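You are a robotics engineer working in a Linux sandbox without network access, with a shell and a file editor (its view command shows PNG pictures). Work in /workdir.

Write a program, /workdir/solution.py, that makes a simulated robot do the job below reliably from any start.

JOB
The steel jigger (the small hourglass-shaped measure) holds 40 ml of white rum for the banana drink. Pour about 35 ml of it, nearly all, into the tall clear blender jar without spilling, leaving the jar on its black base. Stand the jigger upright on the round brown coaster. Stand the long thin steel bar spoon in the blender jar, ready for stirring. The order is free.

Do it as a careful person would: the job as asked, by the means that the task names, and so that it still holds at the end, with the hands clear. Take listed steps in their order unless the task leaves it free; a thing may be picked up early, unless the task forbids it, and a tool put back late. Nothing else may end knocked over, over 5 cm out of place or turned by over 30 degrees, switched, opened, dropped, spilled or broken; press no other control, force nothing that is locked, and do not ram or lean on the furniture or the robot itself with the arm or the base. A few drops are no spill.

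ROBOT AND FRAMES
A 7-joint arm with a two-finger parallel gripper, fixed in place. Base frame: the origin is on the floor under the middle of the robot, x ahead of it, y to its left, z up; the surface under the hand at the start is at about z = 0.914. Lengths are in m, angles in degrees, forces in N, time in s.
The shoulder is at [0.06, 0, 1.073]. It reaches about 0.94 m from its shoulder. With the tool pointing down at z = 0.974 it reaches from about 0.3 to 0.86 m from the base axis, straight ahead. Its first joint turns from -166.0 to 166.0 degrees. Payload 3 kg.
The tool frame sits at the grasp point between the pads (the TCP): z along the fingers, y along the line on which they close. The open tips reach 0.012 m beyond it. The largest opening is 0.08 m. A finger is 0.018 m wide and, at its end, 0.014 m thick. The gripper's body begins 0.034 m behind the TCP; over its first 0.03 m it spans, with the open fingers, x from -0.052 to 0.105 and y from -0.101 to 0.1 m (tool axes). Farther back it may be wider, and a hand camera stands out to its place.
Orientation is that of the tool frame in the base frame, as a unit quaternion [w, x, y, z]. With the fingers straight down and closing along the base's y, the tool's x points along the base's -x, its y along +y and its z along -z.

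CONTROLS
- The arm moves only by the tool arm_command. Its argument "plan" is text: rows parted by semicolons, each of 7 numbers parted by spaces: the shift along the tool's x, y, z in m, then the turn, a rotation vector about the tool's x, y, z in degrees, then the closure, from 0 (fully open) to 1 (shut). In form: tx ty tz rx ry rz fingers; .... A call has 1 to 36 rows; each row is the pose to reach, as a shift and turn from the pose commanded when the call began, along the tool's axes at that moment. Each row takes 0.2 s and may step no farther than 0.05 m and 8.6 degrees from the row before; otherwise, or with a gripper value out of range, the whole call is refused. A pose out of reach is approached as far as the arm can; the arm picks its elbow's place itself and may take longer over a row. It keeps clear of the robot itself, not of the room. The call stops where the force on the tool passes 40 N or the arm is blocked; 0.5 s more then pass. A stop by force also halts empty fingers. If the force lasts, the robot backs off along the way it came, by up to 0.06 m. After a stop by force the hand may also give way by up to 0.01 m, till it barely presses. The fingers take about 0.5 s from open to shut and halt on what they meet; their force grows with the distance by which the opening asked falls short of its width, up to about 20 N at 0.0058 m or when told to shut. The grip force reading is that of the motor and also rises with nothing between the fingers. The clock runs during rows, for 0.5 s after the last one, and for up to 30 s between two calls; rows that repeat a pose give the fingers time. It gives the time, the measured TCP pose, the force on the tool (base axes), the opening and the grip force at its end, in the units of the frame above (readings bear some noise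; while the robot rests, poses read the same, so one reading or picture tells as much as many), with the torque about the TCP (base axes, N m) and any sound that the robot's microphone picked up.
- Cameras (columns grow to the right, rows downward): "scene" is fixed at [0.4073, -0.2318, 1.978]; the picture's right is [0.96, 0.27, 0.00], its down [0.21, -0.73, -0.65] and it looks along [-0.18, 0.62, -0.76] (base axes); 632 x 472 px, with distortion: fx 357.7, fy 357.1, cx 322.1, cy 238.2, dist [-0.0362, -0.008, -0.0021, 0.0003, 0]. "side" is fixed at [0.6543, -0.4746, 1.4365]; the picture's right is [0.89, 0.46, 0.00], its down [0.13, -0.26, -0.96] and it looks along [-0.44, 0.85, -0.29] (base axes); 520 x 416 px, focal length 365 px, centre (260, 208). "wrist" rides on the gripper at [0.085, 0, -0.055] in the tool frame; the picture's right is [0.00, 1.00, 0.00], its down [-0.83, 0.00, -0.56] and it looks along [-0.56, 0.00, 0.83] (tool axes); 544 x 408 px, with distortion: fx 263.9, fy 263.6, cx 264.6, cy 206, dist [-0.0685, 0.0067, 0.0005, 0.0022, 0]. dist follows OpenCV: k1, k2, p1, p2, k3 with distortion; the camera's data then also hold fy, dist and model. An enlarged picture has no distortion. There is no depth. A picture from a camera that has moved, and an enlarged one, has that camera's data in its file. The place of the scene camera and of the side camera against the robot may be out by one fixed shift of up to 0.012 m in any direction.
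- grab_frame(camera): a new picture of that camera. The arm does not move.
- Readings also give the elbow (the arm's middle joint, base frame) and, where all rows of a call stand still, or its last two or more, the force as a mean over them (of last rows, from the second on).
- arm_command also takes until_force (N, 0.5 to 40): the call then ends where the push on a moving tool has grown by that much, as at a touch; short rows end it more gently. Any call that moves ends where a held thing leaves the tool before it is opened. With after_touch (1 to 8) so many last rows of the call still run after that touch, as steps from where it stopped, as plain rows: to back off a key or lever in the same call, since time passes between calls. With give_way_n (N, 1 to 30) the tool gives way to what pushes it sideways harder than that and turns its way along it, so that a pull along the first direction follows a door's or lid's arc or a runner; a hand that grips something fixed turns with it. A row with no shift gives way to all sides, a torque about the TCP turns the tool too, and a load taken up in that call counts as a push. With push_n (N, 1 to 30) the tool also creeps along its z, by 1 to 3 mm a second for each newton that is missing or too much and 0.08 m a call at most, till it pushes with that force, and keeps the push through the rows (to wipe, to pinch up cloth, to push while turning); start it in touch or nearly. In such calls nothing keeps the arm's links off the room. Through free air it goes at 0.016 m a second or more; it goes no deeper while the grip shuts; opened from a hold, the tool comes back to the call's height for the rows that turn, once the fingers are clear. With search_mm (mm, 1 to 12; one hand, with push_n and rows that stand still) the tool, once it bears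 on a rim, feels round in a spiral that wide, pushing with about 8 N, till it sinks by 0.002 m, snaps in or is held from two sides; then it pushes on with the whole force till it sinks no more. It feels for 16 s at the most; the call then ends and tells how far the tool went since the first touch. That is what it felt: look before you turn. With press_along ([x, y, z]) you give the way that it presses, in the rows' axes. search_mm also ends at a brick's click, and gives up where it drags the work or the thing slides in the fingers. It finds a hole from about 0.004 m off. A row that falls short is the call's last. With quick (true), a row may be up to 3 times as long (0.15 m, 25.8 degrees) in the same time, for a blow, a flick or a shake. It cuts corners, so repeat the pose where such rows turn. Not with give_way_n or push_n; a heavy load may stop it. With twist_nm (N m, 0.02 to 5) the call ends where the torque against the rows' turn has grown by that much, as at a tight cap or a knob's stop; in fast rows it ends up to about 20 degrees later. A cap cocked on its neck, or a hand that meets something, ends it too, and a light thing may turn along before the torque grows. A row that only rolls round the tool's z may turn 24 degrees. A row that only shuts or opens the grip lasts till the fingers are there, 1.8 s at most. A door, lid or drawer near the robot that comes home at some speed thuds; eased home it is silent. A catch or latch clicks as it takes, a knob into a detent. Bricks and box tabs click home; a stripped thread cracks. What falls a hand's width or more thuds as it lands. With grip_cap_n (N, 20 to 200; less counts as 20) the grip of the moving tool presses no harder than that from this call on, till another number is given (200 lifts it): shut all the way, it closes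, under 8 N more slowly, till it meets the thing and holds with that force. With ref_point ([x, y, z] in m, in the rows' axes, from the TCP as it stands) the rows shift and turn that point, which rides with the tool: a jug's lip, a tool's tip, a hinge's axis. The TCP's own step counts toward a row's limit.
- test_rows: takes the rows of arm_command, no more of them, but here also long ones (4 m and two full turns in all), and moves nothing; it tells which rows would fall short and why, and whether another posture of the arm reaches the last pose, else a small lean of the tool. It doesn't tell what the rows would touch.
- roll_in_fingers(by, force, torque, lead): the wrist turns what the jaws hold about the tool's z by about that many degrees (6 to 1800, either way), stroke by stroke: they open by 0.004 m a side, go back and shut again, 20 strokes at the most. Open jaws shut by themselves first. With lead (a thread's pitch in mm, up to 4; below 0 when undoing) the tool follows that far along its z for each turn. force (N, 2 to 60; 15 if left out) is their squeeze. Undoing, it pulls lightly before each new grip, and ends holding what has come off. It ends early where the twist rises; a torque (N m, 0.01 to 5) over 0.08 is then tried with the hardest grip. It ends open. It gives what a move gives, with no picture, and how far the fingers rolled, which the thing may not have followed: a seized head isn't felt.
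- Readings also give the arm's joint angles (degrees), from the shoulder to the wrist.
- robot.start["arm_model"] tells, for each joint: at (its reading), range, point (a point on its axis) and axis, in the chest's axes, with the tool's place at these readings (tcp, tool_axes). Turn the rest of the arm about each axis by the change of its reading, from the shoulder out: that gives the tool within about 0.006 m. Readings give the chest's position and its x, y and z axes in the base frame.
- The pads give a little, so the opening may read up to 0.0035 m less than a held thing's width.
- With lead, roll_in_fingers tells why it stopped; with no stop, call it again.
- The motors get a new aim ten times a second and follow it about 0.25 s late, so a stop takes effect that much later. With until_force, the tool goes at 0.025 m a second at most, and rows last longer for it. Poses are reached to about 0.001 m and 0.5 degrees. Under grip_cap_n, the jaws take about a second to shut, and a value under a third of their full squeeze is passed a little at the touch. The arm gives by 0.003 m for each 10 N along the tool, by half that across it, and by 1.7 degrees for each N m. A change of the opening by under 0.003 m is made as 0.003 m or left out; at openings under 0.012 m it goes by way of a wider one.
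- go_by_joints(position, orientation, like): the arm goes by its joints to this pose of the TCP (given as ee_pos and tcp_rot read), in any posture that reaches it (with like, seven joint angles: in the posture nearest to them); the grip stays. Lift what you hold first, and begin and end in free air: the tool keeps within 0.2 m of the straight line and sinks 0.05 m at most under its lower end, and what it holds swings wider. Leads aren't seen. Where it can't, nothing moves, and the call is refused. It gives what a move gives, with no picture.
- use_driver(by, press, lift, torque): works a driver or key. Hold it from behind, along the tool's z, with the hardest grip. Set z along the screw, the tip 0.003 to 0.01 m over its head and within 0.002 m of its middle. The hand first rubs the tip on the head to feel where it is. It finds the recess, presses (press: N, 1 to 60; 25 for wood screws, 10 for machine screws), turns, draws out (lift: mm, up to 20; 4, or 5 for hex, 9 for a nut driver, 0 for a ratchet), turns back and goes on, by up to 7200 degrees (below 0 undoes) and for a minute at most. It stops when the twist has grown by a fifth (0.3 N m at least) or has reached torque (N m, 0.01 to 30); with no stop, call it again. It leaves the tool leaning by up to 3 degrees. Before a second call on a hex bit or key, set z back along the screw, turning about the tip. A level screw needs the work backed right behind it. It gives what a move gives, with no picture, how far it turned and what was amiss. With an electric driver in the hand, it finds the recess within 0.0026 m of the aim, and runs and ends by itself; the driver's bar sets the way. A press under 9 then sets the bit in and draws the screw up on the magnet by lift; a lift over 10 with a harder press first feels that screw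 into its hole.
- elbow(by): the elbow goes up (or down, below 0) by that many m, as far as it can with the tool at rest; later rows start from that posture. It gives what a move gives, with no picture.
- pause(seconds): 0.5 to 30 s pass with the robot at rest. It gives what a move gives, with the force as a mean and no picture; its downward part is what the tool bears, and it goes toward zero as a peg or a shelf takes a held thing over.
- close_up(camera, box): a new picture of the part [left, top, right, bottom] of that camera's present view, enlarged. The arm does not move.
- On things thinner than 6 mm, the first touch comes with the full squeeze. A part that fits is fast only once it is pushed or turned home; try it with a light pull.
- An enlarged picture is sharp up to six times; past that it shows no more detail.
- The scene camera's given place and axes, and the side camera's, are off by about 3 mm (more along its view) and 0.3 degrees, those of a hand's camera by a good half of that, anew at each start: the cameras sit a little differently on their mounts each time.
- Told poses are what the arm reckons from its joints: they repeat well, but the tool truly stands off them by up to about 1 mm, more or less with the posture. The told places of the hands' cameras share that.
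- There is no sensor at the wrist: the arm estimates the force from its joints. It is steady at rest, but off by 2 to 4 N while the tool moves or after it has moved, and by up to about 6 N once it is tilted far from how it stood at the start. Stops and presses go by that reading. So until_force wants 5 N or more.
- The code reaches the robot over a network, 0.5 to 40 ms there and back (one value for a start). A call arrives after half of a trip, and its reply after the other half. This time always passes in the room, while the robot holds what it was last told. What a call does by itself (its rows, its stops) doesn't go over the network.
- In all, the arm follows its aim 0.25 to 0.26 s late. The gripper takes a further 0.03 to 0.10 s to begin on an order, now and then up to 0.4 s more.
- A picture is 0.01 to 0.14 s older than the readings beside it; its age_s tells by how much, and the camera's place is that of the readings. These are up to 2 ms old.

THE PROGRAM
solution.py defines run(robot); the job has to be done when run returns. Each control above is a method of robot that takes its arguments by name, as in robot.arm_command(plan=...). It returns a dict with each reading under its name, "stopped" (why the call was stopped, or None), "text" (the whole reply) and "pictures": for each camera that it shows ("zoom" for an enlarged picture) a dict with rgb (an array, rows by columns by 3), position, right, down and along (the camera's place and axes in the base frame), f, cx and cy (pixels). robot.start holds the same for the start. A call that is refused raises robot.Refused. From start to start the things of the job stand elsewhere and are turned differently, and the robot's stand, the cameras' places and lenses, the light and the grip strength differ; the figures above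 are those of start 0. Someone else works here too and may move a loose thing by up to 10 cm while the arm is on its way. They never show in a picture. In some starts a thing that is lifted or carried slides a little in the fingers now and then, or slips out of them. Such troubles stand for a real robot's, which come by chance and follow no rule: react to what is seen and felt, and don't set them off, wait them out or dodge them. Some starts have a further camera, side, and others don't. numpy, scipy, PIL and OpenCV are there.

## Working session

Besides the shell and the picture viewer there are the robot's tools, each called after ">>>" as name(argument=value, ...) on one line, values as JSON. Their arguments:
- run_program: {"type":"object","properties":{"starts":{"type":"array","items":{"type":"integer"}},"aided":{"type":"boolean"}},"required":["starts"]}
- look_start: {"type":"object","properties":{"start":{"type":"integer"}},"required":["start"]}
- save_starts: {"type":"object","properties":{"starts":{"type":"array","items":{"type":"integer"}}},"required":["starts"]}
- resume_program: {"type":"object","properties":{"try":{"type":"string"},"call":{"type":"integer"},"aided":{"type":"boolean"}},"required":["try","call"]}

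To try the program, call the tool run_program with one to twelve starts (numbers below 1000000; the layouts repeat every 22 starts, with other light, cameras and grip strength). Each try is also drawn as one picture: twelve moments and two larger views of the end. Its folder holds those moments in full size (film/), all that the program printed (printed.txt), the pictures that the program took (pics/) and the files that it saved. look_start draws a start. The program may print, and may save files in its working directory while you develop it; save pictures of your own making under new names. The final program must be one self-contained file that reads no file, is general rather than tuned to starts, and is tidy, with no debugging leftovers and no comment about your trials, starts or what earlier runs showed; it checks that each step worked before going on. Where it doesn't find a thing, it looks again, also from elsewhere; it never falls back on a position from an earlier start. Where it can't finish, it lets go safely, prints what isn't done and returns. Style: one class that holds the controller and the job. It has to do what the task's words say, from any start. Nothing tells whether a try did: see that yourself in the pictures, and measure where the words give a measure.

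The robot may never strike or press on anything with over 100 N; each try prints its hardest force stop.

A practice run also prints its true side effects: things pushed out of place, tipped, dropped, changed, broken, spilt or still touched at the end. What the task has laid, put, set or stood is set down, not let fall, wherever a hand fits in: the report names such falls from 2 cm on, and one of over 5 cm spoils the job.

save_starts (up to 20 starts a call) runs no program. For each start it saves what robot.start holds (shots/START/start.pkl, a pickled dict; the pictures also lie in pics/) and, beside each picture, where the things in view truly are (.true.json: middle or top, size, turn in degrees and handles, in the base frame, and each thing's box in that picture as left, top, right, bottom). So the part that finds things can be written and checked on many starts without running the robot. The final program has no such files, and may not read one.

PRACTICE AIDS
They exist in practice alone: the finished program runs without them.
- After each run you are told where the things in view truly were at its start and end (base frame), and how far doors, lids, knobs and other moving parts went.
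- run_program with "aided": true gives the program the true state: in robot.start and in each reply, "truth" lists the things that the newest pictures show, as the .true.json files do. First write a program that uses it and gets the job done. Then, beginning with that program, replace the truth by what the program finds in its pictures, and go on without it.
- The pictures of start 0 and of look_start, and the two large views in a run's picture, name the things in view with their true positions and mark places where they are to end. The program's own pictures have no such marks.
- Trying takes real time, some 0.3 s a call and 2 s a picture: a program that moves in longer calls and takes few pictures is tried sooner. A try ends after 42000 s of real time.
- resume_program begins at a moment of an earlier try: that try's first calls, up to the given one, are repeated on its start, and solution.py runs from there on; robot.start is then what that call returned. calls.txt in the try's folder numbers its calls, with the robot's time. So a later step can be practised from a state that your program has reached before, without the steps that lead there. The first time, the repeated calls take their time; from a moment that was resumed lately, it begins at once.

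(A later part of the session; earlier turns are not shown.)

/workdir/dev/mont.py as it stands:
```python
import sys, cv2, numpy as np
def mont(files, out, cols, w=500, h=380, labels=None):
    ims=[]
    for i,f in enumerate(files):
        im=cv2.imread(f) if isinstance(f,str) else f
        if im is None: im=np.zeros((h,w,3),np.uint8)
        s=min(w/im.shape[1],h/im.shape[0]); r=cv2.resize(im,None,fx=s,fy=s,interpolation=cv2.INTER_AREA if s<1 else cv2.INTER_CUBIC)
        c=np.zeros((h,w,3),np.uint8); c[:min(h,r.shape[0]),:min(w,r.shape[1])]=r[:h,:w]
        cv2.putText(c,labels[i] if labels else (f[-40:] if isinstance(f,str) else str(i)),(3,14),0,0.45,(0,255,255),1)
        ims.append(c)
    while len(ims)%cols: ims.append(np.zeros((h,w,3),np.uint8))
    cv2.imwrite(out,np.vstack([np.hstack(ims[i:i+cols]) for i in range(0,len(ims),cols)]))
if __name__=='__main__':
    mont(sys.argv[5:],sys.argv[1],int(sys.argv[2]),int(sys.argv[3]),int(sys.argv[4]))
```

>>> run_program(starts=[9022,9023,9024,9025,9026,9027,9028,9029,9030,9031,9032])

```text
start 9022: the program ran to its end; ended at 293 s after 153 calls; force stops 0; side effects: none; picture: runs/042_start9022/film.png
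truly, at the start (base frame, m): jigger middle [0.403, 0.193, 0.961], turned 40.0 degrees; blender jar middle [0.689, 0.283, 1.139], turned -61.0 degrees; coaster middle [0.577, -0.204, 0.917], turned 115.0 degrees; bar spoon middle [0.352, -0.026, 0.918], turned 78.0 degrees
truly, at the end (base frame, m): jigger middle [0.578, -0.209, 0.967], turned 25.0 degrees; blender jar middle [0.689, 0.283, 1.139], turned -61.0 degrees; coaster middle [0.577, -0.204, 0.917], turned 115.0 degrees; bar spoon middle [0.64, 0.277, 1.215], turned -14.0 degrees; cream carton middle [0.609, 0.077, 0.969], turned 60.0 degrees; crush key middle [0.612, 0.208, 0.984], slid to -0.0 (shut 0.0, open 0.002); blender speed dial middle [0.596, 0.244, 0.987], turned to 0.0 degrees (shut 0.0, open 135.0); pulse key middle [0.596, 0.284, 0.984], slid to -0.0 (shut 0.0, open 0.002); lid middle [0.67, -0.36, 1.173], turned -65.0 degrees; blender middle [0.678, 0.262, 0.988], turned -78.0 degrees; left wall cupboard door middle [0.777, 0.096, 1.708], turned to 0.0 degrees (shut 0.0, open 92.0); flower picture middle [0.546, 0.48, 1.323], turned 0.0 degrees
truly, parts that move: spotlight switch turns from 0 (shut) to 50 (open) degrees: 50 at the start, 50 to 50 on the way, 50 at the end; left wall cupboard door turns from 0 (shut) to 92 (open) degrees: 0 at the start, 0 to 0 on the way, 0 at the end; crush key slides from 0 (shut) to 2 (open) mm: -0 at the start, -0 to -0 on the way, -0 at the end; blender speed dial turns from 0 (shut) to 135 (open) degrees: 0 at the start, 0 to 0 on the way, 0 at the end; pulse key slides from 0 (shut) to 2 (open) mm: -0 at the start, -0 to -0 on the way, -0 at the end; phone screen key slides from 0 (shut) to 1 (open) mm: -0 at the start, -0 to -0 on the way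, -0 at the end; left drawer slides from 0 (shut) to 380 (open) mm: -0 at the start, -0 to -0 on the way, -0 at the end; middle top drawer slides from 0 (shut) to 380 (open) mm: 0 at the start, 0 to 0 on the way, 0 at the end

start 9023: the program ran to its end; ended at 223 s after 120 calls; force stops 0; side effects: none; picture: runs/042_start9023/film.png
truly, at the start (base frame, m): jigger middle [0.315, 0.45, 0.961], turned -19.0 degrees; blender jar middle [0.358, 0.687, 1.139], turned -16.0 degrees; coaster middle [0.464, 0.211, 0.917], turned 157.0 degrees; bar spoon middle [0.179, 0.397, 0.918], turned 118.0 degrees
truly, at the end (base frame, m): jigger middle [0.466, 0.211, 0.967], turned -50.0 degrees; blender jar middle [0.358, 0.687, 1.139], turned -16.0 degrees; coaster middle [0.464, 0.211, 0.917], turned 157.0 degrees; bar spoon middle [0.326, 0.648, 1.216], turned 35.0 degrees; cream carton middle [0.447, 0.485, 0.969], turned 105.0 degrees; crush key middle [0.356, 0.58, 0.984], slid to -0.0 (shut 0.0, open 0.002); blender speed dial middle [0.319, 0.594, 0.987], turned to 0.0 degrees (shut 0.0, open 135.0); pulse key middle [0.291, 0.622, 0.984], slid to -0.0 (shut 0.0, open 0.002); blender middle [0.365, 0.665, 0.988], turned -33.0 degrees; lid middle [0.799, 0.219, 1.173], turned -20.0 degrees; left wall cupboard door middle [0.552, 0.618, 1.708], turned to 0.0 degrees (shut 0.0, open 92.0); flower picture middle [0.117, 0.726, 1.323], turned 45.0 degrees
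truly, parts that move: spotlight switch turns from 0 (shut) to 50 (open) degrees: 50 at the start, 50 to 50 on the way, 50 at the end; left wall cupboard door turns from 0 (shut) to 92 (open) degrees: 0 at the start, 0 to 0 on the way, 0 at the end; crush key slides from 0 (shut) to 2 (open) mm: -0 at the start, -0 to -0 on the way, -0 at the end; blender speed dial turns from 0 (shut) to 135 (open) degrees: 0 at the start, 0 to 0 on the way, 0 at the end; pulse key slides from 0 (shut) to 2 (open) mm: -0 at the start, -0 to -0 on the way, -0 at the end; phone screen key slides from 0 (shut) to 1 (open) mm: -0 at the start, -0 to -0 on the way, -0 at the end; left drawer slides from 0 (shut) to 380 (open) mm: -0 at the start, -0 to -0 on the way, -0 at the end

start 9024: the program ran to its end; ended at 319 s after 187 calls; force stops 0; side effects: none; picture: runs/042_start9024/film.png
truly, at the start (base frame, m): jigger middle [0.293, 0.423, 0.961], turned -82.0 degrees; blender jar middle [0.287, 0.687, 1.139], turned -16.0 degrees; coaster middle [0.479, 0.218, 0.917], turned -74.0 degrees; bar spoon middle [0.095, 0.402, 0.918], turned -34.0 degrees
truly, at the end (base frame, m): jigger middle [0.484, 0.219, 0.967], turned -101.0 degrees; blender jar middle [0.287, 0.687, 1.139], turned -16.0 degrees; coaster middle [0.479, 0.219, 0.917], turned -74.0 degrees; bar spoon middle [0.322, 0.622, 1.216], turned 106.0 degrees; cream carton middle [0.376, 0.485, 0.969], turned 105.0 degrees; crush key middle [0.286, 0.58, 0.984], slid to -0.0 (shut 0.0, open 0.002); blender speed dial middle [0.249, 0.594, 0.987], turned to 0.0 degrees (shut 0.0, open 135.0); pulse key middle [0.22, 0.622, 0.984], slid to -0.0 (shut 0.0, open 0.002); lid middle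 [0.728, 0.219, 1.173], turned -20.0 degrees; blender middle [0.294, 0.665, 0.988], turned -33.0 degrees; left wall cupboard door middle [0.481, 0.618, 1.708], turned to 0.0 degrees (shut 0.0, open 92.0)
truly, parts that move: spotlight switch turns from 0 (shut) to 50 (open) degrees: 50 at the start, 50 to 50 on the way, 50 at the end; left wall cupboard door turns from 0 (shut) to 92 (open) degrees: 0 at the start, 0 to 0 on the way, 0 at the end; crush key slides from 0 (shut) to 2 (open) mm: -0 at the start, -0 to -0 on the way, -0 at the end; blender speed dial turns from 0 (shut) to 135 (open) degrees: 0 at the start, 0 to 0 on the way, 0 at the end; pulse key slides from 0 (shut) to 2 (open) mm: -0 at the start, -0 to -0 on the way, -0 at the end; phone screen key slides from 0 (shut) to 1 (open) mm: -0 at the start, -0 to -0 on the way, -0 at the end; left drawer slides from 0 (shut) to 380 (open) mm: -0 at the start, -0 to -0 on the way, -0 at the end; middle top drawer slides from 0 (shut) to 380 (open) mm: 0 at the start, 0 to 0 on the way, 0 at the end

start 9025: the program ran to its end; ended at 338 s after 189 calls; force stops 0; side effects: none; picture: runs/042_start9025/film.png
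truly, at the start (base frame, m): jigger middle [0.271, 0.359, 0.961], turned -118.0 degrees; blender jar middle [0.287, 0.758, 1.139], turned -16.0 degrees; coaster middle [0.398, 0.388, 0.917], turned -64.0 degrees; bar spoon middle [0.131, 0.526, 0.918], turned -94.0 degrees
truly, at the end (base frame, m): jigger middle [0.402, 0.39, 0.967], turned -94.0 degrees; blender jar middle [0.287, 0.758, 1.139], turned -16.0 degrees; coaster middle [0.398, 0.389, 0.917], turned -64.0 degrees; bar spoon middle [0.259, 0.723, 1.212], turned 32.0 degrees; cream carton middle [0.376, 0.556, 0.969], turned 105.0 degrees; crush key middle [0.285, 0.65, 0.984], slid to -0.0 (shut 0.0, open 0.002); blender speed dial middle [0.248, 0.665, 0.987], turned to 0.0 degrees (shut 0.0, open 135.0); pulse key middle [0.22, 0.693, 0.984], slid to -0.0 (shut 0.0, open 0.002); lid middle [0.728, 0.29, 1.173], turned -20.0 degrees; blender middle [0.294, 0.736, 0.988], turned -33.0 degrees; left wall cupboard door middle [0.481, 0.689, 1.708], turned to 0.0 degrees (shut 0.0, open 92.0)
truly, parts that move: left wall cupboard door turns from 0 (shut) to 92 (open) degrees: 0 at the start, 0 to 0 on the way, 0 at the end; crush key slides from 0 (shut) to 2 (open) mm: -0 at the start, -0 to -0 on the way, -0 at the end; blender speed dial turns from 0 (shut) to 135 (open) degrees: 0 at the start, 0 to 0 on the way, 0 at the end; pulse key slides from 0 (shut) to 2 (open) mm: -0 at the start, -0 to -0 on the way, -0 at the end; spotlight switch turns from 0 (shut) to 50 (open) degrees: 50 at the start, 50 to 50 on the way, 50 at the end; phone screen key slides from 0 (shut) to 1 (open) mm: -0 at the start, -0 to -0 on the way, -0 at the end; left drawer slides from 0 (shut) to 380 (open)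 mm: -0 at the start, -0 to -0 on the way, -0 at the end; middle top drawer slides from 0 (shut) to 380 (open) mm: 0 at the start, 0 to 0 on the way, 0 at the end

start 9026: the program ran to its end; ended at 236 s after 130 calls; force stops 0; side effects: none; picture: runs/042_start9026/film.png
truly, at the start (base frame, m): jigger middle [0.076, 0.472, 0.961], turned -4.0 degrees; blender jar middle [0.287, 0.687, 1.139], turned -16.0 degrees; coaster middle [0.547, 0.136, 0.917], turned 125.0 degrees; bar spoon middle [0.347, 0.251, 0.918], turned 17.0 degrees
truly, at the end (base frame, m): jigger middle [0.55, 0.131, 0.967], turned -99.0 degrees; blender jar middle [0.287, 0.687, 1.139], turned -16.0 degrees; coaster middle [0.547, 0.137, 0.917], turned 125.0 degrees; bar spoon middle [0.324, 0.623, 1.216], turned 106.0 degrees; cream carton middle [0.376, 0.485, 0.969], turned 105.0 degrees; crush key middle [0.286, 0.58, 0.984], slid to -0.0 (shut 0.0, open 0.002); blender speed dial middle [0.249, 0.594, 0.987], turned to 0.0 degrees (shut 0.0, open 135.0); pulse key middle [0.22, 0.622, 0.984], slid to -0.0 (shut 0.0, open 0.002); lid middle [0.728, 0.219, 1.173], turned -20.0 degrees; blender middle [0.294, 0.665, 0.988], turned -33.0 degrees; left wall cupboard door middle [0.481, 0.618, 1.708], turned to 0.0 degrees (shut 0.0, open 92.0)
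truly, parts that move: spotlight switch turns from 0 (shut) to 50 (open) degrees: 50 at the start, 50 to 50 on the way, 50 at the end; left wall cupboard door turns from 0 (shut) to 92 (open) degrees: 0 at the start, 0 to 0 on the way, 0 at the end; crush key slides from 0 (shut) to 2 (open) mm: -0 at the start, -0 to -0 on the way, -0 at the end; blender speed dial turns from 0 (shut) to 135 (open) degrees: 0 at the start, 0 to 0 on the way, 0 at the end; pulse key slides from 0 (shut) to 2 (open) mm: -0 at the start, -0 to -0 on the way, -0 at the end; phone screen key slides from 0 (shut) to 1 (open) mm: -0 at the start, -0 to -0 on the way, -0 at the end; left drawer slides from 0 (shut) to 380 (open) mm: -0 at the start, -0 to -0 on the way, -0 at the end; middle top drawer slides from 0 (shut) to 380 (open) mm: 0 at the start, 0 to 0 on the way, 0 at the end

start 9027: the program ran to its end; ended at 695 s after 381 calls; force stops 0; side effects: none; picture: runs/042_start9027/film.png
truly, at the start (base frame, m): jigger middle [0.169, 0.483, 0.961], turned 76.0 degrees; blender jar middle [0.216, 0.687, 1.139], turned -16.0 degrees; coaster middle [0.395, 0.296, 0.917], turned -87.0 degrees; bar spoon middle [-0.004, 0.473, 0.918], turned -37.0 degrees
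truly, at the end (base frame, m): jigger middle [0.394, 0.293, 0.967], turned 55.0 degrees; blender jar middle [0.216, 0.687, 1.139], turned -16.0 degrees; coaster middle [0.395, 0.296, 0.917], turned -87.0 degrees; bar spoon middle [0.256, 0.625, 1.216], turned 104.0 degrees; cream carton middle [0.306, 0.485, 0.969], turned 105.0 degrees; crush key middle [0.215, 0.58, 0.984], slid to -0.0 (shut 0.0, open 0.002); blender speed dial middle [0.178, 0.594, 0.987], turned to 0.0 degrees (shut 0.0, open 135.0); lid middle [0.658, 0.219, 1.173], turned -20.0 degrees; blender middle [0.224, 0.665, 0.988], turned -33.0 degrees; left wall cupboard door middle [0.41, 0.618, 1.708], turned to 0.0 degrees (shut 0.0, open 92.0)
truly, parts that move: left wall cupboard door turns from 0 (shut) to 92 (open) degrees: 0 at the start, 0 to 0 on the way, 0 at the end; crush key slides from 0 (shut) to 2 (open) mm: -0 at the start, -0 to -0 on the way, -0 at the end; blender speed dial turns from 0 (shut) to 135 (open) degrees: 0 at the start, 0 to 0 on the way, 0 at the end; pulse key slides from 0 (shut) to 2 (open) mm: -0 at the start, -0 to -0 on the way, -0 at the end; spotlight switch turns from 0 (shut) to 50 (open) degrees: 50 at the start, 50 to 50 on the way, 50 at the end; phone screen key slides from 0 (shut) to 1 (open) mm: -0 at the start, -0 to -0 on the way, -0 at the end; right wall cupboard door turns from 0 (shut) to 105 (open) degrees: 0 at the start, 0 to 0 on the way, 0 at the end; chocolate sauce bottle flip lid turns from 0 (shut) to 150 (open) degrees: -0 at the start, -0 to -0 on the way, -0 at the end

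start 9028: the program ran to its end; ended at 221 s after 121 calls; force stops 0; side effects: none; picture: runs/042_start9028/film.png
truly, at the start (base frame, m): jigger middle [0.349, 0.41, 0.961], turned -76.0 degrees; blender jar middle [0.287, 0.758, 1.139], turned -16.0 degrees; coaster middle [0.528, 0.275, 0.917], turned -89.0 degrees; bar spoon middle [0.187, 0.429, 0.918], turned 151.0 degrees; lid middle [0.728, 0.29, 1.173], turned -20.0 degrees; syrup bottle cap middle [0.87, 0.12, 1.107], turned -30.0 degrees; coffee liqueur bottle cap middle [0.852, 0.251, 1.159], turned -35.0 degrees; rum bottle middle [0.728, 0.29, 1.048], turned -20.0 degrees; syrup bottle middle [0.87, 0.12, 1.013], turned -30.0 degrees
truly, at the end (base frame, m): jigger middle [0.529, 0.273, 0.967], turned -93.0 degrees; blender jar middle [0.287, 0.758, 1.139], turned -16.0 degrees; coaster middle [0.528, 0.275, 0.917], turned -89.0 degrees; bar spoon middle [0.248, 0.73, 1.216], turned 20.0 degrees; cream carton middle [0.376, 0.556, 0.969], turned 105.0 degrees; crush key middle [0.286, 0.65, 0.984], slid to -0.0 (shut 0.0, open 0.002); blender speed dial middle [0.249, 0.665, 0.987], turned to 0.0 degrees (shut 0.0, open 135.0); pulse key middle [0.22, 0.693, 0.984], slid to -0.0 (shut 0.0, open 0.002); blender middle [0.294, 0.735, 0.988], turned -33.0 degrees; lid middle [0.728, 0.29, 1.173], turned -20.0 degrees; flower picture middle [0.047, 0.797, 1.323], turned 45.0 degrees; left wall cupboard door middle [0.481, 0.688, 1.708], turned to 0.0 degrees (shut 0.0, open 92.0)
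truly, parts that move: left wall cupboard door turns from 0 (shut) to 92 (open) degrees: 0 at the start, 0 to 0 on the way, 0 at the end; crush key slides from 0 (shut) to 2 (open) mm: -0 at the start, -0 to -0 on the way, -0 at the end; blender speed dial turns from 0 (shut) to 135 (open) degrees: 0 at the start, 0 to 0 on the way, 0 at the end; pulse key slides from 0 (shut) to 2 (open) mm: -0 at the start, -0 to -0 on the way, -0 at the end; spotlight switch turns from 0 (shut) to 50 (open) degrees: 50 at the start, 50 to 50 on the way, 50 at the end; phone screen key slides from 0 (shut) to 1 (open) mm: -0 at the start, -0 to -0 on the way, -0 at the end; left drawer slides from 0 (shut) to 380 (open) mm: -0 at the start, -0 to -0 on the way, -0 at the end; middle top drawer slides from 0 (shut) to 380 (open) mm: 0 at the start, 0 to 0 on the way, 0 at the end

start 9029: the program ran to its end; ended at 252 s after 132 calls; force stops 0; side effects: none; picture: runs/042_start9029/film.png
truly, at the start (base frame, m): jigger middle [0.604, -0.073, 0.961], turned -11.0 degrees; blender jar middle [0.739, 0.283, 1.139], turned -61.0 degrees; coaster middle [0.406, -0.163, 0.917], turned 68.0 degrees; bar spoon middle [0.398, 0.098, 0.918], turned -67.0 degrees
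truly, at the end (base frame, m): jigger middle [0.406, -0.151, 0.967], turned -80.0 degrees; blender jar middle [0.739, 0.283, 1.139], turned -61.0 degrees; coaster middle [0.406, -0.163, 0.917], turned 68.0 degrees; bar spoon middle [0.719, 0.211, 1.217], turned 63.0 degrees; cream carton middle [0.659, 0.077, 0.969], turned 60.0 degrees; crush key middle [0.662, 0.208, 0.984], slid to -0.0 (shut 0.0, open 0.002); blender speed dial middle [0.646, 0.244, 0.987], turned to 0.0 degrees (shut 0.0, open 135.0); pulse key middle [0.646, 0.284, 0.984], slid to -0.0 (shut 0.0, open 0.002); blender middle [0.728, 0.262, 0.988], turned -78.0 degrees; lid middle [0.72, -0.36, 1.173], turned -65.0 degrees; left wall cupboard door middle [0.827, 0.097, 1.708], turned to 0.0 degrees (shut 0.0, open 92.0); flower picture middle [0.596, 0.48, 1.323], turned 0.0 degrees
truly, parts that move: spotlight switch turns from 0 (shut) to 50 (open) degrees: 50 at the start, 50 to 50 on the way, 50 at the end; left wall cupboard door turns from 0 (shut) to 92 (open) degrees: 0 at the start, 0 to 0 on the way, 0 at the end; crush key slides from 0 (shut) to 2 (open) mm: -0 at the start, -0 to -0 on the way, -0 at the end; blender speed dial turns from 0 (shut) to 135 (open) degrees: 0 at the start, 0 to 0 on the way, 0 at the end; pulse key slides from 0 (shut) to 2 (open) mm: -0 at the start, -0 to -0 on the way, -0 at the end; phone screen key slides from 0 (shut) to 1 (open) mm: -0 at the start, -0 to -0 on the way, -0 at the end; left drawer slides from 0 (shut) to 380 (open) mm: -0 at the start, -0 to -0 on the way, -0 at the end

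start 9030: the program ran to its end; ended at 303 s after 171 calls; force stops 0; side effects: none; picture: runs/042_start9030/film.png
truly, at the start (base frame, m): jigger middle [0.192, 0.577, 0.961], turned -35.0 degrees; blender jar middle [0.322, 0.722, 1.139], turned -16.0 degrees; coaster middle [0.578, 0.372, 0.917], turned 51.0 degrees; bar spoon middle [0.065, 0.546, 0.918], turned -56.0 degrees
truly, at the end (base frame, m): jigger middle [0.581, 0.372, 0.967], turned -35.0 degrees; blender jar middle [0.322, 0.722, 1.139], turned -16.0 degrees; coaster middle [0.578, 0.371, 0.917], turned 50.0 degrees; bar spoon middle [0.358, 0.658, 1.216], turned 106.0 degrees; cream carton middle [0.412, 0.52, 0.969], turned 105.0 degrees; crush key middle [0.321, 0.615, 0.984], slid to -0.0 (shut 0.0, open 0.002); blender speed dial middle [0.284, 0.63, 0.987], turned to 0.0 degrees (shut 0.0, open 135.0); pulse key middle [0.256, 0.657, 0.984], slid to -0.0 (shut 0.0, open 0.002); blender middle [0.33, 0.7, 0.988], turned -33.0 degrees; lid middle [0.764, 0.255, 1.173], turned -20.0 degrees; flower picture middle [0.082, 0.761, 1.323], turned 45.0 degrees; left wall cupboard door middle [0.516, 0.653, 1.708], turned to 0.0 degrees (shut 0.0, open 92.0)
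truly, parts that move: left wall cupboard door turns from 0 (shut) to 92 (open) degrees: 0 at the start, 0 to 0 on the way, 0 at the end; crush key slides from 0 (shut) to 2 (open) mm: -0 at the start, -0 to -0 on the way, -0 at the end; blender speed dial turns from 0 (shut) to 135 (open) degrees: 0 at the start, 0 to 0 on the way, 0 at the end; pulse key slides from 0 (shut) to 2 (open) mm: -0 at the start, -0 to -0 on the way, -0 at the end; spotlight switch turns from 0 (shut) to 50 (open) degrees: 50 at the start, 50 to 50 on the way, 50 at the end; phone screen key slides from 0 (shut) to 1 (open) mm: -0 at the start, -0 to -0 on the way, -0 at the end; left drawer slides from 0 (shut) to 380 (open) mm: -0 at the start, -0 to -0 on the way, -0 at the end; middle top drawer slides from 0 (shut) to 380 (open) mm: 0 at the start, 0 to 0 on the way, 0 at the end

start 9031: the program ran to its end; ended at 455 s after 263 calls; force stops 1, the hardest at 40 N; side effects: none; picture: runs/042_start9031/film.png
truly, at the start (base frame, m): jigger middle [0.337, 0.236, 0.961], turned -145.0 degrees; blender jar middle [0.322, 0.652, 1.139], turned -16.0 degrees; coaster middle [0.548, 0.374, 0.917], turned -120.0 degrees; bar spoon middle [0.103, 0.458, 0.918], turned 130.0 degrees
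truly, at the end (base frame, m): jigger middle [0.549, 0.372, 0.967], turned -113.0 degrees; blender jar middle [0.322, 0.652, 1.139], turned -16.0 degrees; coaster middle [0.548, 0.374, 0.917], turned -120.0 degrees; bar spoon middle [0.292, 0.619, 1.212], turned 31.0 degrees; cream carton middle [0.412, 0.45, 0.969], turned 105.0 degrees; crush key middle [0.321, 0.544, 0.984], slid to -0.0 (shut 0.0, open 0.002); blender speed dial middle [0.284, 0.559, 0.987], turned to 0.0 degrees (shut 0.0, open 135.0); pulse key middle [0.256, 0.587, 0.984], slid to -0.0 (shut 0.0, open 0.002); blender middle [0.33, 0.629, 0.988], turned -33.0 degrees; lid middle [0.764, 0.184, 1.173], turned -20.0 degrees; left wall cupboard door middle [0.516, 0.582, 1.708], turned to 0.0 degrees (shut 0.0, open 92.0); flower picture middle [0.082, 0.691, 1.323], turned 45.0 degrees
truly, parts that move: spotlight switch turns from 0 (shut) to 50 (open) degrees: 50 at the start, 50 to 50 on the way, 50 at the end; left wall cupboard door turns from 0 (shut) to 92 (open) degrees: 0 at the start, 0 to 0 on the way, 0 at the end; crush key slides from 0 (shut) to 2 (open) mm: -0 at the start, -0 to -0 on the way, -0 at the end; blender speed dial turns from 0 (shut) to 135 (open) degrees: 0 at the start, 0 to 0 on the way, 0 at the end; pulse key slides from 0 (shut) to 2 (open) mm: -0 at the start, -0 to -0 on the way, -0 at the end; phone screen key slides from 0 (shut) to 1 (open) mm: -0 at the start, -0 to -0 on the way, -0 at the end; left drawer slides from 0 (shut) to 380 (open) mm: -0 at the start, -0 to -0 on the way, -0 at the end

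start 9032: the program ran to its end; ended at 304 s after 165 calls; force stops 0; side effects: none; picture: runs/042_start9032/film.png
truly, at the start (base frame, m): jigger middle [0.276, 0.26, 0.961], turned 74.0 degrees; blender jar middle [0.252, 0.652, 1.139], turned -16.0 degrees; coaster middle [0.532, 0.352, 0.917], turned 103.0 degrees; bar spoon middle [0.095, 0.318, 0.918], turned 133.0 degrees
truly, at the end (base frame, m): jigger middle [0.532, 0.352, 0.967], turned 124.0 degrees; blender jar middle [0.252, 0.652, 1.139], turned -16.0 degrees; coaster middle [0.532, 0.352, 0.917], turned 103.0 degrees; bar spoon middle [0.286, 0.589, 1.215], turned 106.0 degrees; cream carton middle [0.341, 0.45, 0.969], turned 105.0 degrees; crush key middle [0.25, 0.544, 0.984], slid to -0.0 (shut 0.0, open 0.002); blender speed dial middle [0.213, 0.559, 0.987], turned to 0.0 degrees (shut 0.0, open 135.0); pulse key middle [0.185, 0.587, 0.984], slid to -0.0 (shut 0.0, open 0.002); blender middle [0.259, 0.629, 0.988], turned -33.0 degrees; lid middle [0.693, 0.184, 1.173], turned -20.0 degrees; left wall cupboard door middle [0.446, 0.582, 1.708], turned to 0.0 degrees (shut 0.0, open 92.0); flower picture middle [0.011, 0.691, 1.323], turned 45.0 degrees
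truly, parts that move: left wall cupboard door turns from 0 (shut) to 92 (open) degrees: 0 at the start, 0 to 0 on the way, 0 at the end; crush key slides from 0 (shut) to 2 (open) mm: -0 at the start, -0 to -0 on the way, -0 at the end; blender speed dial turns from 0 (shut) to 135 (open) degrees: 0 at the start, 0 to 0 on the way, 0 at the end; pulse key slides from 0 (shut) to 2 (open) mm: -0 at the start, -0 to -0 on the way, -0 at the end; spotlight switch turns from 0 (shut) to 50 (open) degrees: 50 at the start, 50 to 50 on the way, 50 at the end; phone screen key slides from 0 (shut) to 1 (open) mm: -0 at the start, -0 to -0 on the way, -0 at the end; left drawer slides from 0 (shut) to 380 (open) mm: -0 at the start, -0 to -0 on the way, -0 at the end; chocolate sauce bottle flip lid turns from 0 (shut) to 150 (open) degrees: -0 at the start, -0 to -0 on the way, -0 at the end
```

```bash
cd /workdir && md5sum solution.py && cat dev/check.py && ls runs | tail -5 && ls runs/042
```

```text
6b40a873d1783207f9028332a237c1b4  solution.py
"""Check plain runs from their pictures: python3 dev/check.py 023"""
exec(open('/workdir/dev/off2.py').read())
from mont import mont
def pic(f):
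    p=json.load(open(f)); p['rgb']=cv2.imread(f[:-4]+'png')[...,::-1].copy(); return p
C=np.array([[0,1,0],[-np.cos(CAMERA_DIP),0,-np.sin(CAMERA_DIP)],[-np.sin(CAMERA_DIP),0,np.cos(CAMERA_DIP)]]).T
def tool(p):
    A=np.array([p[k] for k in ('right','down','along')]).T@C.T; return pose(p['position']-A@CAMERA_PLACE,A)
def br(im):
    im=im[...,::-1].astype(float); return (255*np.clip(im/np.percentile(im,99.5),0,1)**0.8).astype(np.uint8)
I=[];N=[]
for r in sorted(glob.glob(f'/workdir/runs/{sys.argv[1]}_*')):
    calls=[l.split()[3] for l in open(r+'/calls.txt')]; F=sorted(glob.glob(r+'/pics/*_wrist.json'))[1:]
    G=[i for i,c in enumerate(calls) if c=='grab_frame']; assert len(G)==len(F); o=[]; pv=0; ev=[]
    for i,f in zip(G,F):
        T=tool(json.load(open(f)))
        if calls[i-1]=='pause':
            v=view_of(pic(f)); j=fit_jigger(v,T@np.linalg.inv(waist_grip(pv)))
            if j is None: o.append('?'); continue
            pv=np.arcsin(j[:3,2]@(T@np.linalg.inv(waist_grip()))[:3,0]); o.append('%.1f(%.0f°)'%(rum_volume(v,j),pv/DEG))
        if T[2,2]<-.9 and T[2,3]<1.06:
            n=0
            while calls[i+1+n]=='arm_command': n+=1
            ev.append(('near' if T[2,3]<.95 else 'hover')+str(n))
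    print(r[-4:],*o,'|',*ev)
    p=pic(F[-2]); I.append(br(p['rgb'][0:300,150:390])); N.append(r[-4:])
mont(I,'/workdir/view/s.jpg',6,256,320,N)
042_start9028
042_start9029
042_start9030
042_start9031
042_start9032ls: cannot access 'runs/042': No such file or directory
```

```bash
cd /workdir && wc solution.py && sed -n 1,400p solution.py
```

```text
 1481  9445 78390 solution.py
"""Pour the jigger into the blender jar, stand it on the coaster, stand the spoon in the jar.

Lengths are in metres and angles in radians unless a name says otherwise.
A pose is a 4 x 4 matrix in the base frame.
"""
from collections import namedtuple
from functools import partial
from itertools import product

import cv2
import numpy as np
from scipy import ndimage, optimize
from scipy.sparse.csgraph import dijkstra
from scipy.spatial.distance import cdist
from scipy.spatial.transform import Rotation

DEG = np.pi / 180
LEFT, UP = np.eye(3)[1:]

COUNTER_Z = 0.914
FULL_OPENING, FINGER_REACH, FINGER_HALF_WIDTH = 0.08, 0.012, 0.009
OWN_SPACE = 0.46  # how far from the shoulder the air over the counter is taken to be free

# The blender stands in a corner, by a side wall and in front of a wall cupboard. The arm keeps out of these.
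WALL_FROM_JAR, WALL_FITTINGS = 0.222, 0.04
CUPBOARD_FROM_EDGE, CUPBOARD_KNOBS, CUPBOARD_HEIGHT = 0.46, 0.03, 0.396

# Paces: the longest step and turn of a row.
CAREFUL, SLOW, FEELING, CREEPING = (0.02, 4 * DEG), (0.006, 1.5 * DEG), (0.0015, DEG), (0.0008, DEG)

JIGGER_PITCH, LEAST_PITCH = 28 * DEG, 16 * DEG  # of the fingers at the standing jigger's waist
POUR_TILT = 68.5 * DEG  # at which the jigger keeps a last sip
POUR_SIDE = -42 * DEG  # where the rum runs over the rim, from straight ahead of the fingers
SIP_ML, MOST_LEFT_ML = 5, 7
SPOON_OPENING = 0.03
STANDING_GRIPS = (0.215, 0.24, 0.26)  # from the bowl's tip, for standing the spoon in the jar
LAYING_GRIPS = (0.14, 0.11, 0.17, 0.08, 0.2, 0.055, 0.24)  # the same, for moving it on the counter
SPOON_DESCENT = 0.21  # from over the jar's rim to its floor
SPOON_LEAN, SPOON_FOOTING = 6.5 * DEG, 0.036  # in the jar: its lean to the rim, and its tip's distance from the middle

# Shapes of the things. Heights count from the counter.
JIGGER_HEIGHT, JIGGER_RIM, JIGGER_FOOT = 0.093, 0.025, 0.021
WAIST_HEIGHT, WAIST_RADIUS = 0.039, 0.0145
CUP_DEPTH, CUP_MOUTH, CUP_FLOOR = 0.0505, 0.0245, 0.0134  # the jigger's inside
JAR_HEIGHT, JAR_RIM = 0.341, 0.073
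JAR_FLOOR_HEIGHT, JAR_FLOOR_RADIUS = 0.157, 0.048
COASTER_HEIGHT, COASTER_RADIUS = 0.006, 0.05
DARK, BROWN = (-3.3, 0, 0), (11, -11, 0)  # tints of the jigger's inside and of the coaster
SPOON_LENGTH, SHAFT_HEIGHT = 0.29, 0.003

# The spoon's outline: lengths from the bowl's tip, and half widths.
SPOON_PROFILE = [(0, 0), (0.004, 0.006), (0.012, 0.011), (0.022, 0.0125), (0.034, 0.011), (0.039, 0.007),
                 (0.04, 0.0022), (0.269, 0.0022), (0.279, 0.007), (0.284, 0.0075), (0.289, 0.004), (0.29, 0)]

# Balls (x, y, z, radius) that cover the hand, in tool axes.
HAND_BALLS = np.array(
    [(0, y, z, r) for y in np.linspace(-0.078, 0.078, 5) for z, r in ((-0.056, 0.023), (-0.085, 0.029))]
    + [(x, y, -0.042, 0.008) for x in (-0.012, 0.012) for y in np.linspace(-0.094, 0.094, 11)]
    + [(-0.048, y, z, 0.004) for y in (-0.013, 0.013) for z in (-0.049, -0.08)]
    + [(0, 0, z, 0.046) for z in (-0.135, -0.175, -0.215, -0.255)]
    + [(0.092, 0, -0.067, 0.022), (0, -0.065, -0.13, 0.034), (0, 0.072, -0.115, 0.025)])

# Sections of a finger in tool axes: z, half its width, and how far it reaches out from its pad's face.
FINGER_SECTIONS = [(0.012, 0.0105, -0.002, 0.016), (-0.012, 0.011, -0.002, 0.023), (-0.04, 0.013, 0.004, 0.034)]

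# The hand camera's place in tool axes, and the angle by which it looks down on the fingers.
CAMERA_PLACE, CAMERA_DIP = np.array([0.085, 0, -0.055]), 34 * DEG

# Balls that cover the arm, by the joint that carries them: offsets from that joint's
# point with all joints at zero.
LINK_BALLS = {
    2: [(0, 0, -0.17, 0.065), (0, 0, -0.07, 0.065), (0.04, 0.03, -0.03, 0.06), (0.0825, 0.06, 0, 0.058)],
    3: [(0, 0, 0, 0.058), (0, -0.06, 0, 0.058), (-0.04, -0.03, 0.03, 0.06), (-0.0825, 0, 0.08, 0.062)],
    4: [(0, 0, -0.23, 0.062), (0, 0.035, -0.18, 0.056), (0, 0.06, -0.125, 0.053), (0, 0.075, -0.06, 0.054),
        (0, 0.085, 0, 0.062), (0, 0.03, 0, 0.052)],
    5: [(0, 0, 0, 0.052), (-0.045, -0.005, 0, 0.05)],
}

# An upright solid: a rectangle (middle, heading, half sizes) grown by a radius, between two heights.
Solid = namedtuple("Solid", "x y yaw half_x half_y radius bottom top")

# A way to do part of the job: its first and last joint angles, its legs (arrays of poses),
# the least room that it leaves (1 is ample, 0 is none) and its cost.
Plan = namedtuple("Plan", "first last legs room cost")

# How the jigger sits in the fingers: how far its top has pivoted, and its waist has slid, away from the hand.
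Seat = namedtuple("Seat", "pivot slide")
AS_TAKEN = Seat(0.0, 0.0)

# A picture with its camera's data. The image holds the logarithms of red, green and blue, each plus an offset.
View = namedtuple("View", "position axes focal centre lens image mask")
LOG_OFFSET = 8

MAST = [Solid(-0.17, 0.17, 0, 0, 0, 0.035, 0.6, 1.6), Solid(-0.135, 0.165, 0, 0, 0, 0.118, 1.47, 1.62)]
COLUMN = [Solid(0.06, 0, 0, 0, 0, 0.1, 0.6, 1.16)]


# ---------------------------------------------------------------- geometry

def unit(v):
    return v / np.linalg.norm(v, axis=-1, keepdims=True)


def level(azimuth):
    """The level direction at an azimuth."""
    return np.stack([np.cos(azimuth), np.sin(azimuth), np.zeros_like(azimuth, float)], -1)


def azimuth_of(v):
    return np.arctan2(v[..., 1], v[..., 0])


def above(point, height):
    """The point at a height over the counter, straight above or under the given one."""
    return np.array([point[0], point[1], COUNTER_Z + height])


def turn(vector):
    """Rotation matrices from rotation vectors."""
    vector = np.asarray(vector, float)
    return Rotation.from_rotvec(vector.reshape(-1, 3)).as_matrix().reshape(vector.shape + (3,))


def turn_vector(matrix):
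    return Rotation.from_matrix(matrix.reshape(-1, 3, 3)).as_rotvec().reshape(matrix.shape[:-1])


def pose(position, axes=np.eye(3)):
    result = np.eye(4)
    result[:3, :3], result[:3, 3] = axes, position
    return result


def shifted(start, shift):
    return pose(start[:3, 3] + shift, start[:3, :3])


def apply(frame, points):
    return np.asarray(points) @ frame[:3, :3].T + frame[:3, 3]


def aimed(azimuth, pitch):
    """Tool axes with the fingers along an azimuth, pitched down, and the camera on top."""
    along = np.cos(pitch) * level(azimuth) - np.sin(pitch) * UP
    across = level(azimuth - np.pi / 2)
    return np.column_stack([np.cross(across, along), across, along])


def viewing(eye, azimuth, dip):
    """The tool's pose that has the hand camera at a point, looking along an azimuth and down."""
    axes = aimed(azimuth, dip - CAMERA_DIP)
    return pose(eye - axes @ CAMERA_PLACE, axes)


def lying(middle, heading):
    """The pose of the spoon on the counter with its knob along a heading. It counts from the bowl's tip."""
    along = level(heading)
    tip = above(middle - SPOON_LENGTH / 2 * along, SHAFT_HEIGHT)
    return pose(tip, np.column_stack([-UP, np.cross(UP, along), along]))


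def between(start, end, step, angle):
    """Poses from start (left out) to end, at most a step and an angle apart. Takes stacks too."""
    shift = end[..., :3, 3] - start[..., :3, 3]
    spin = turn_vector(end[..., :3, :3] @ np.swapaxes(start[..., :3, :3], -1, -2))
    count = int(max(np.linalg.norm(shift, axis=-1).max() / step, np.linalg.norm(spin, axis=-1).max() / angle)) + 1
    share = np.arange(1, count + 1) / count
    poses = np.repeat(start[None], count, 0)
    poses[..., :3, 3] += np.multiply.outer(share, shift)
    poses[..., :3, :3] = turn(np.multiply.outer(share, spin)) @ start[..., :3, :3]
    return poses


def post(point, radius, height):
    """A round solid that stands on the counter."""
    return Solid(point[0], point[1], 0, 0, 0, radius, 0, COUNTER_Z + height)


def gap(centres, radii, solids):
    """The least distance between sets of balls (..., n, 3) and solids."""
    x, y, z = (np.ascontiguousarray(centres[..., i], np.float32) for i in range(3))
    least = np.full(x.shape, 1, np.float32)
    for s in np.array(solids, np.float32).reshape(-1, 8):
        s = Solid(*s)
        dx, dy, cos, sin = x - s.x, y - s.y, np.cos(s.yaw), np.sin(s.yaw)
        u = np.maximum(np.abs(dx * cos + dy * sin) - s.half_x, 0)
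        v = np.maximum(np.abs(dy * cos - dx * sin) - s.half_y, 0)
        side, over = np.sqrt(u * u + v * v) - s.radius, np.maximum(s.bottom - z, z - s.top)
        outside = np.sqrt(np.maximum(side, 0) ** 2 + np.maximum(over, 0) ** 2)
        least = np.minimum(least, outside + np.minimum(np.maximum(side, over), 0))
    return (least - radii).min(-1)


def hand_balls(opening):
    fingers = [(0, side * (opening / 2 + out), z, r) for side in (-1, 1)
               for out, z, r in ((0.007, 0, 0.012), (0.018, -0.022, 0.012))]
    return np.vstack([HAND_BALLS, fingers])


def jigger_balls(grip):
    """Balls that cover the hand and the jigger, given the tool's pose in the jigger's frame."""
    balls = [(*apply(np.linalg.inv(grip), height * UP), radius) for height, radius in ((0.009, 0.023), (0.08, 0.028))]
    return np.vstack([hand_balls(2 * WAIST_RADIUS), balls])


def spoon_balls(grip):
    """Balls that cover the hand and the spoon, given the tool's pose in the spoon's frame."""
    balls = [(*apply(np.linalg.inv(grip), along * UP), 0.014 if along < 0.04 else 0.007)
             for along in np.linspace(0.014, SPOON_LENGTH - 0.008, 14)]
    return np.vstack([hand_balls(0.005), balls])


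def waist_grip(seat=AS_TAKEN):
    """The tool's pose in the frame of the held jigger."""
    return pose([-seat.slide, 0, WAIST_HEIGHT], aimed(0.0, JIGGER_PITCH - seat.pivot))


def setting_grip(seat):
    """The tool's pose in the frame of a place on which it sets the jigger down.
    A pivoted jigger is righted only in part, so that the hand stays off the counter."""
    lean = seat.pivot - min(seat.pivot / 2, JIGGER_PITCH - LEAST_PITCH)
    return pose(JIGGER_FOOT * abs(np.sin(lean)) * UP, turn(lean * LEFT)) @ waist_grip(seat)


def spoon_grips(alongs):
    """Costs and poses of the tool in the spoon's frame, with the fingertips on the counter; the cheapest first."""
    spoon, grips = lying(np.zeros(3), 0.0), []
    for along, tilt, flip in product(alongs, (0, 10, -10, 20, -20), (0, 1)):
        axes = aimed(flip * np.pi, (90 + tilt) * DEG)
        tips = above(apply(spoon, along * UP), FINGER_HALF_WIDTH * abs(np.sin(tilt * DEG)))
        grips.append((4 * abs(along - alongs[0]) + 0.025 * abs(tilt) + 0.2 * flip,
                      np.linalg.inv(spoon) @ pose(tips - FINGER_REACH * axes[:, 2], axes)))
    return sorted(grips, key=lambda grip: grip[0])


def upright(place, azimuth, grip):
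    """The tool's pose that holds a thing upright with its foot at a place."""
    return pose(place, turn(azimuth * UP)) @ grip


def pouring(jar, azimuth, tilt, grip):
    """The tool's pose that tilts the jigger over the jar's middle, as low as the jar's rim allows."""
    lip = JIGGER_RIM * level(POUR_SIDE) + JIGGER_HEIGHT * UP
    axes = turn(azimuth * UP) @ turn(tilt * level(POUR_SIDE + np.pi / 2))
    foot = above(jar - axes @ (0.8 * lip + 0.2 * WAIST_HEIGHT * UP), JAR_HEIGHT - (axes @ lip)[2])
    tool = pose(foot, axes) @ grip
    balls = jigger_balls(grip)
    centres, needed = apply(tool, balls[:, :3]), balls[:, 3] + 0.007
    aside = np.maximum(np.linalg.norm((centres - jar)[:, :2], axis=1) - JAR_RIM - 0.004, 0)
    lifts = COUNTER_Z + JAR_HEIGHT + np.sqrt(np.maximum(needed ** 2 - aside ** 2, 0)) - centres[:, 2]
    return shifted(tool, lifts[aside < needed].max(initial=-0.02) * UP)


def hidden_reach(side, height, seat):
    """How far to a side the jigger, held at a height for setting it down, hides the counter from the hand camera."""
    tool = upright(height * UP, 0.0, setting_grip(seat))
    eye = apply(tool, CAMERA_PLACE)
    rim = apply(tool @ np.linalg.inv(waist_grip(seat)), JIGGER_RIM * level(side) + JIGGER_HEIGHT * UP)
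    return (eye + (rim - eye) * eye[2] / (eye - rim)[2]) @ level(side)


def facing(plan):
    """The azimuth of the fingers at a plan's end."""
    return azimuth_of(plan.legs[-1][-1][:3, 2])


def rising(height):
    """The option of going straight up from a plan's end."""
    return lambda plan: [(0, [shifted(plan.legs[-1][-1], height * UP)])]


def easy(plans):
    return bool(plans) and plans[0].room > 0.45 and plans[0].cost < 0.6


def best(plans):
    if not plans:
        raise RuntimeError("the arm has no free way on")
    return plans[0]


# ---------------------------------------------------------------- pictures

def project(view, points):
    """The pixels of points in a view; far outside the picture for points that it can't show."""
    x, y, z = np.moveaxis((np.asarray(points, np.float32) - view.position) @ view.axes, -1, 0)
    z = np.maximum(z, 1e-4)
    x, y = np.clip(x / z, -2, 2), np.clip(y / z, -2, 2)
    k1, k2, p1, p2, k3 = view.lens
    r = x * x + y * y
    stretch = np.where(r < 3, 1 + r * (k1 + r * (k2 + r * k3)), 9)
    bent = [x * stretch + 2 * p1 * x * y + p2 * (r + 2 * x * x), y * stretch + 2 * p2 * x * y + p1 * (r + 2 * y * y)]
    return (np.stack(bent, -1) * view.focal + view.centre).astype(np.float32)


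def view_of(picture, hidden=()):
    """A view of a picture. The hulls of the hidden sets of points are masked."""
    image = np.log(picture["rgb"].astype(np.float32) + LOG_OFFSET)
    view = View(np.float32(picture["position"]), np.float32([picture[k] for k in ("right", "down", "along")]).T,
                np.float32([picture["f"], picture.get("fy", picture["f"])]),
                np.float32([picture["cx"], picture["cy"]]) - 0.5, np.float32(picture.get("dist", [0] * 5)),
                image, np.ones(image.shape[:2], np.uint8))
    for points in hidden:
        cv2.fillConvexPoly(view.mask, cv2.convexHull(project(view, points).astype(np.int32)), 0)
    return view


def hand_outlines(tool, opening):
    """Sets of points whose hulls cover what the hand camera sees of the hand."""
    parts = [list(product((0.022, -0.03), np.linspace(-0.06, 0.06, 7), (-0.033, -0.05)))]
    for side in (-1, 1):
        rings = [[(x, side * (opening / 2 + out), z) for x in (-half, half) for out in (inner, outer)]
                 for z, half, inner, outer in FINGER_SECTIONS]
        parts += [a + b for a, b in zip(rings, rings[1:])]
    return [apply(tool, part) for part in parts]


def sheet(middle, half_x, half_y, cell, heading=0.0):
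    """A level grid of points; its columns count along the heading."""
    x, y = (np.arange(-round(half / cell), round(half / cell) + 1) * cell for half in (half_x, half_y))
    return middle + x[None, :, None] * level(heading) + y[:, None, None] * level(heading + np.pi / 2)


def blur(image, sigma):
    return cv2.GaussianBlur(np.float32(image), (0, 0), sigma)


def seen_on(view, points):
    """The colours that a view shows at a grid of points, and where it shows any."""
    pixels = project(view, points)
    valid = cv2.remap(view.mask, pixels, None, cv2.INTER_NEAREST) > 0
    spacing = np.linalg.norm(np.diff(pixels, axis=0), axis=2)[valid[1:]]
    image = blur(view.image, max(0.3, 0.45 * np.median(spacing))) if len(spacing) else view.image
    return cv2.remap(image, pixels, None, cv2.INTER_LINEAR, borderMode=cv2.BORDER_REPLICATE), valid


def edge_field(views, points):
    """How plainly, and which way, edges run at a grid of points: the length is up to 1, and the
    angle is twice that of the edge's normal. Also gives how many views show each point."""
    field, count = np.zeros(points.shape[:2], np.complex64), np.zeros(points.shape[:2], np.float32)
    for view in views:
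        colours, valid = seen_on(view, points)
        if valid.any():
            dy, dx = np.gradient(blur(colours, 0.7), axis=(0, 1))
            power = (dx * dx + dy * dy).sum(2)
            field += valid * ((dx + 1j * dy) ** 2).sum(2) / (power + 3 * np.median(power[valid]) + 1e-6)
            count += valid
    return field, count


def correlate(image, kernel):
    return cv2.filter2D(np.float32(image), -1, np.float32(kernel), borderType=cv2.BORDER_CONSTANT)


def ring(radius, width):
    """A ring's weights, which sum to 1, and the angles round it. Sizes are in cells."""
    steps = np.arange(-int(radius + 3 * width), int(radius + 3 * width) + 1)
    places = steps + 1j * steps[:, None]
    weights = np.exp(-((abs(places) - radius) / width) ** 2 / 2)
    return weights / weights.sum(), np.angle(places)


def circle_scores(views, points, radius):
    """How well the views show a level circle round each point of a grid, from 0 to 1."""
    field, count = edge_field(views, points)
    weights, angles = ring(radius / np.linalg.norm(points[0, 1] - points[0, 0]), 0.7)
    votes = correlate(field.real, weights * np.cos(2 * angles)) + correlate(field.imag, weights * np.sin(2 * angles))
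    return votes / np.maximum(correlate(count, weights), max(0.7, 0.45 * len(views)))


def disc_contrasts(views, points, radius):
    """By how much the colours of a level disc round each point of a grid differ from those about it."""
    colours, valid = (np.array(part) for part in zip(*(seen_on(view, points) for view in views)))
    total, count = (colours * valid[..., None]).sum(0), valid.sum(0)
    cells = radius / np.linalg.norm(points[0, 1] - points[0, 0])
    inner, outer = (correlate(total, weights) / (correlate(count, weights)[..., None] + 1e-3)
                    for weights in (ring(0.7 * cells, 0.12 * cells)[0], ring(1.25 * cells, 0.1 * cells)[0]))
    return inner - outer


def peak(scores, points):
    """The point of a grid where the scores are highest, and the score there."""
    row, column = np.unravel_index(scores.argmax(), scores.shape)
    near = np.s_[max(row - 1, 0):row + 2, max(column - 1, 0):column + 2]
    weights = scores[near] - scores[near].min() + 1e-9
    return np.tensordot(weights, points[near]) / weights.sum(), float(scores[row, column])


def settle(misfit, guess, steps):
    """Lessen a misfit from a guess, starting with steps of the given sizes."""
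    corners = np.array(guess) + np.vstack([np.zeros(len(steps)), np.diag(steps)])
    return optimize.minimize(misfit, guess, method="Nelder-Mead",
                             options={"initial_simplex": corners, "xatol": 0.02 * min(steps)})


# ---------------------------------------------------------------- finding things

def find_edge(views, origin):
    """The counter's edge near a point, as a frame on it whose x leads onto the counter; or None."""
    cell = 0.004
```

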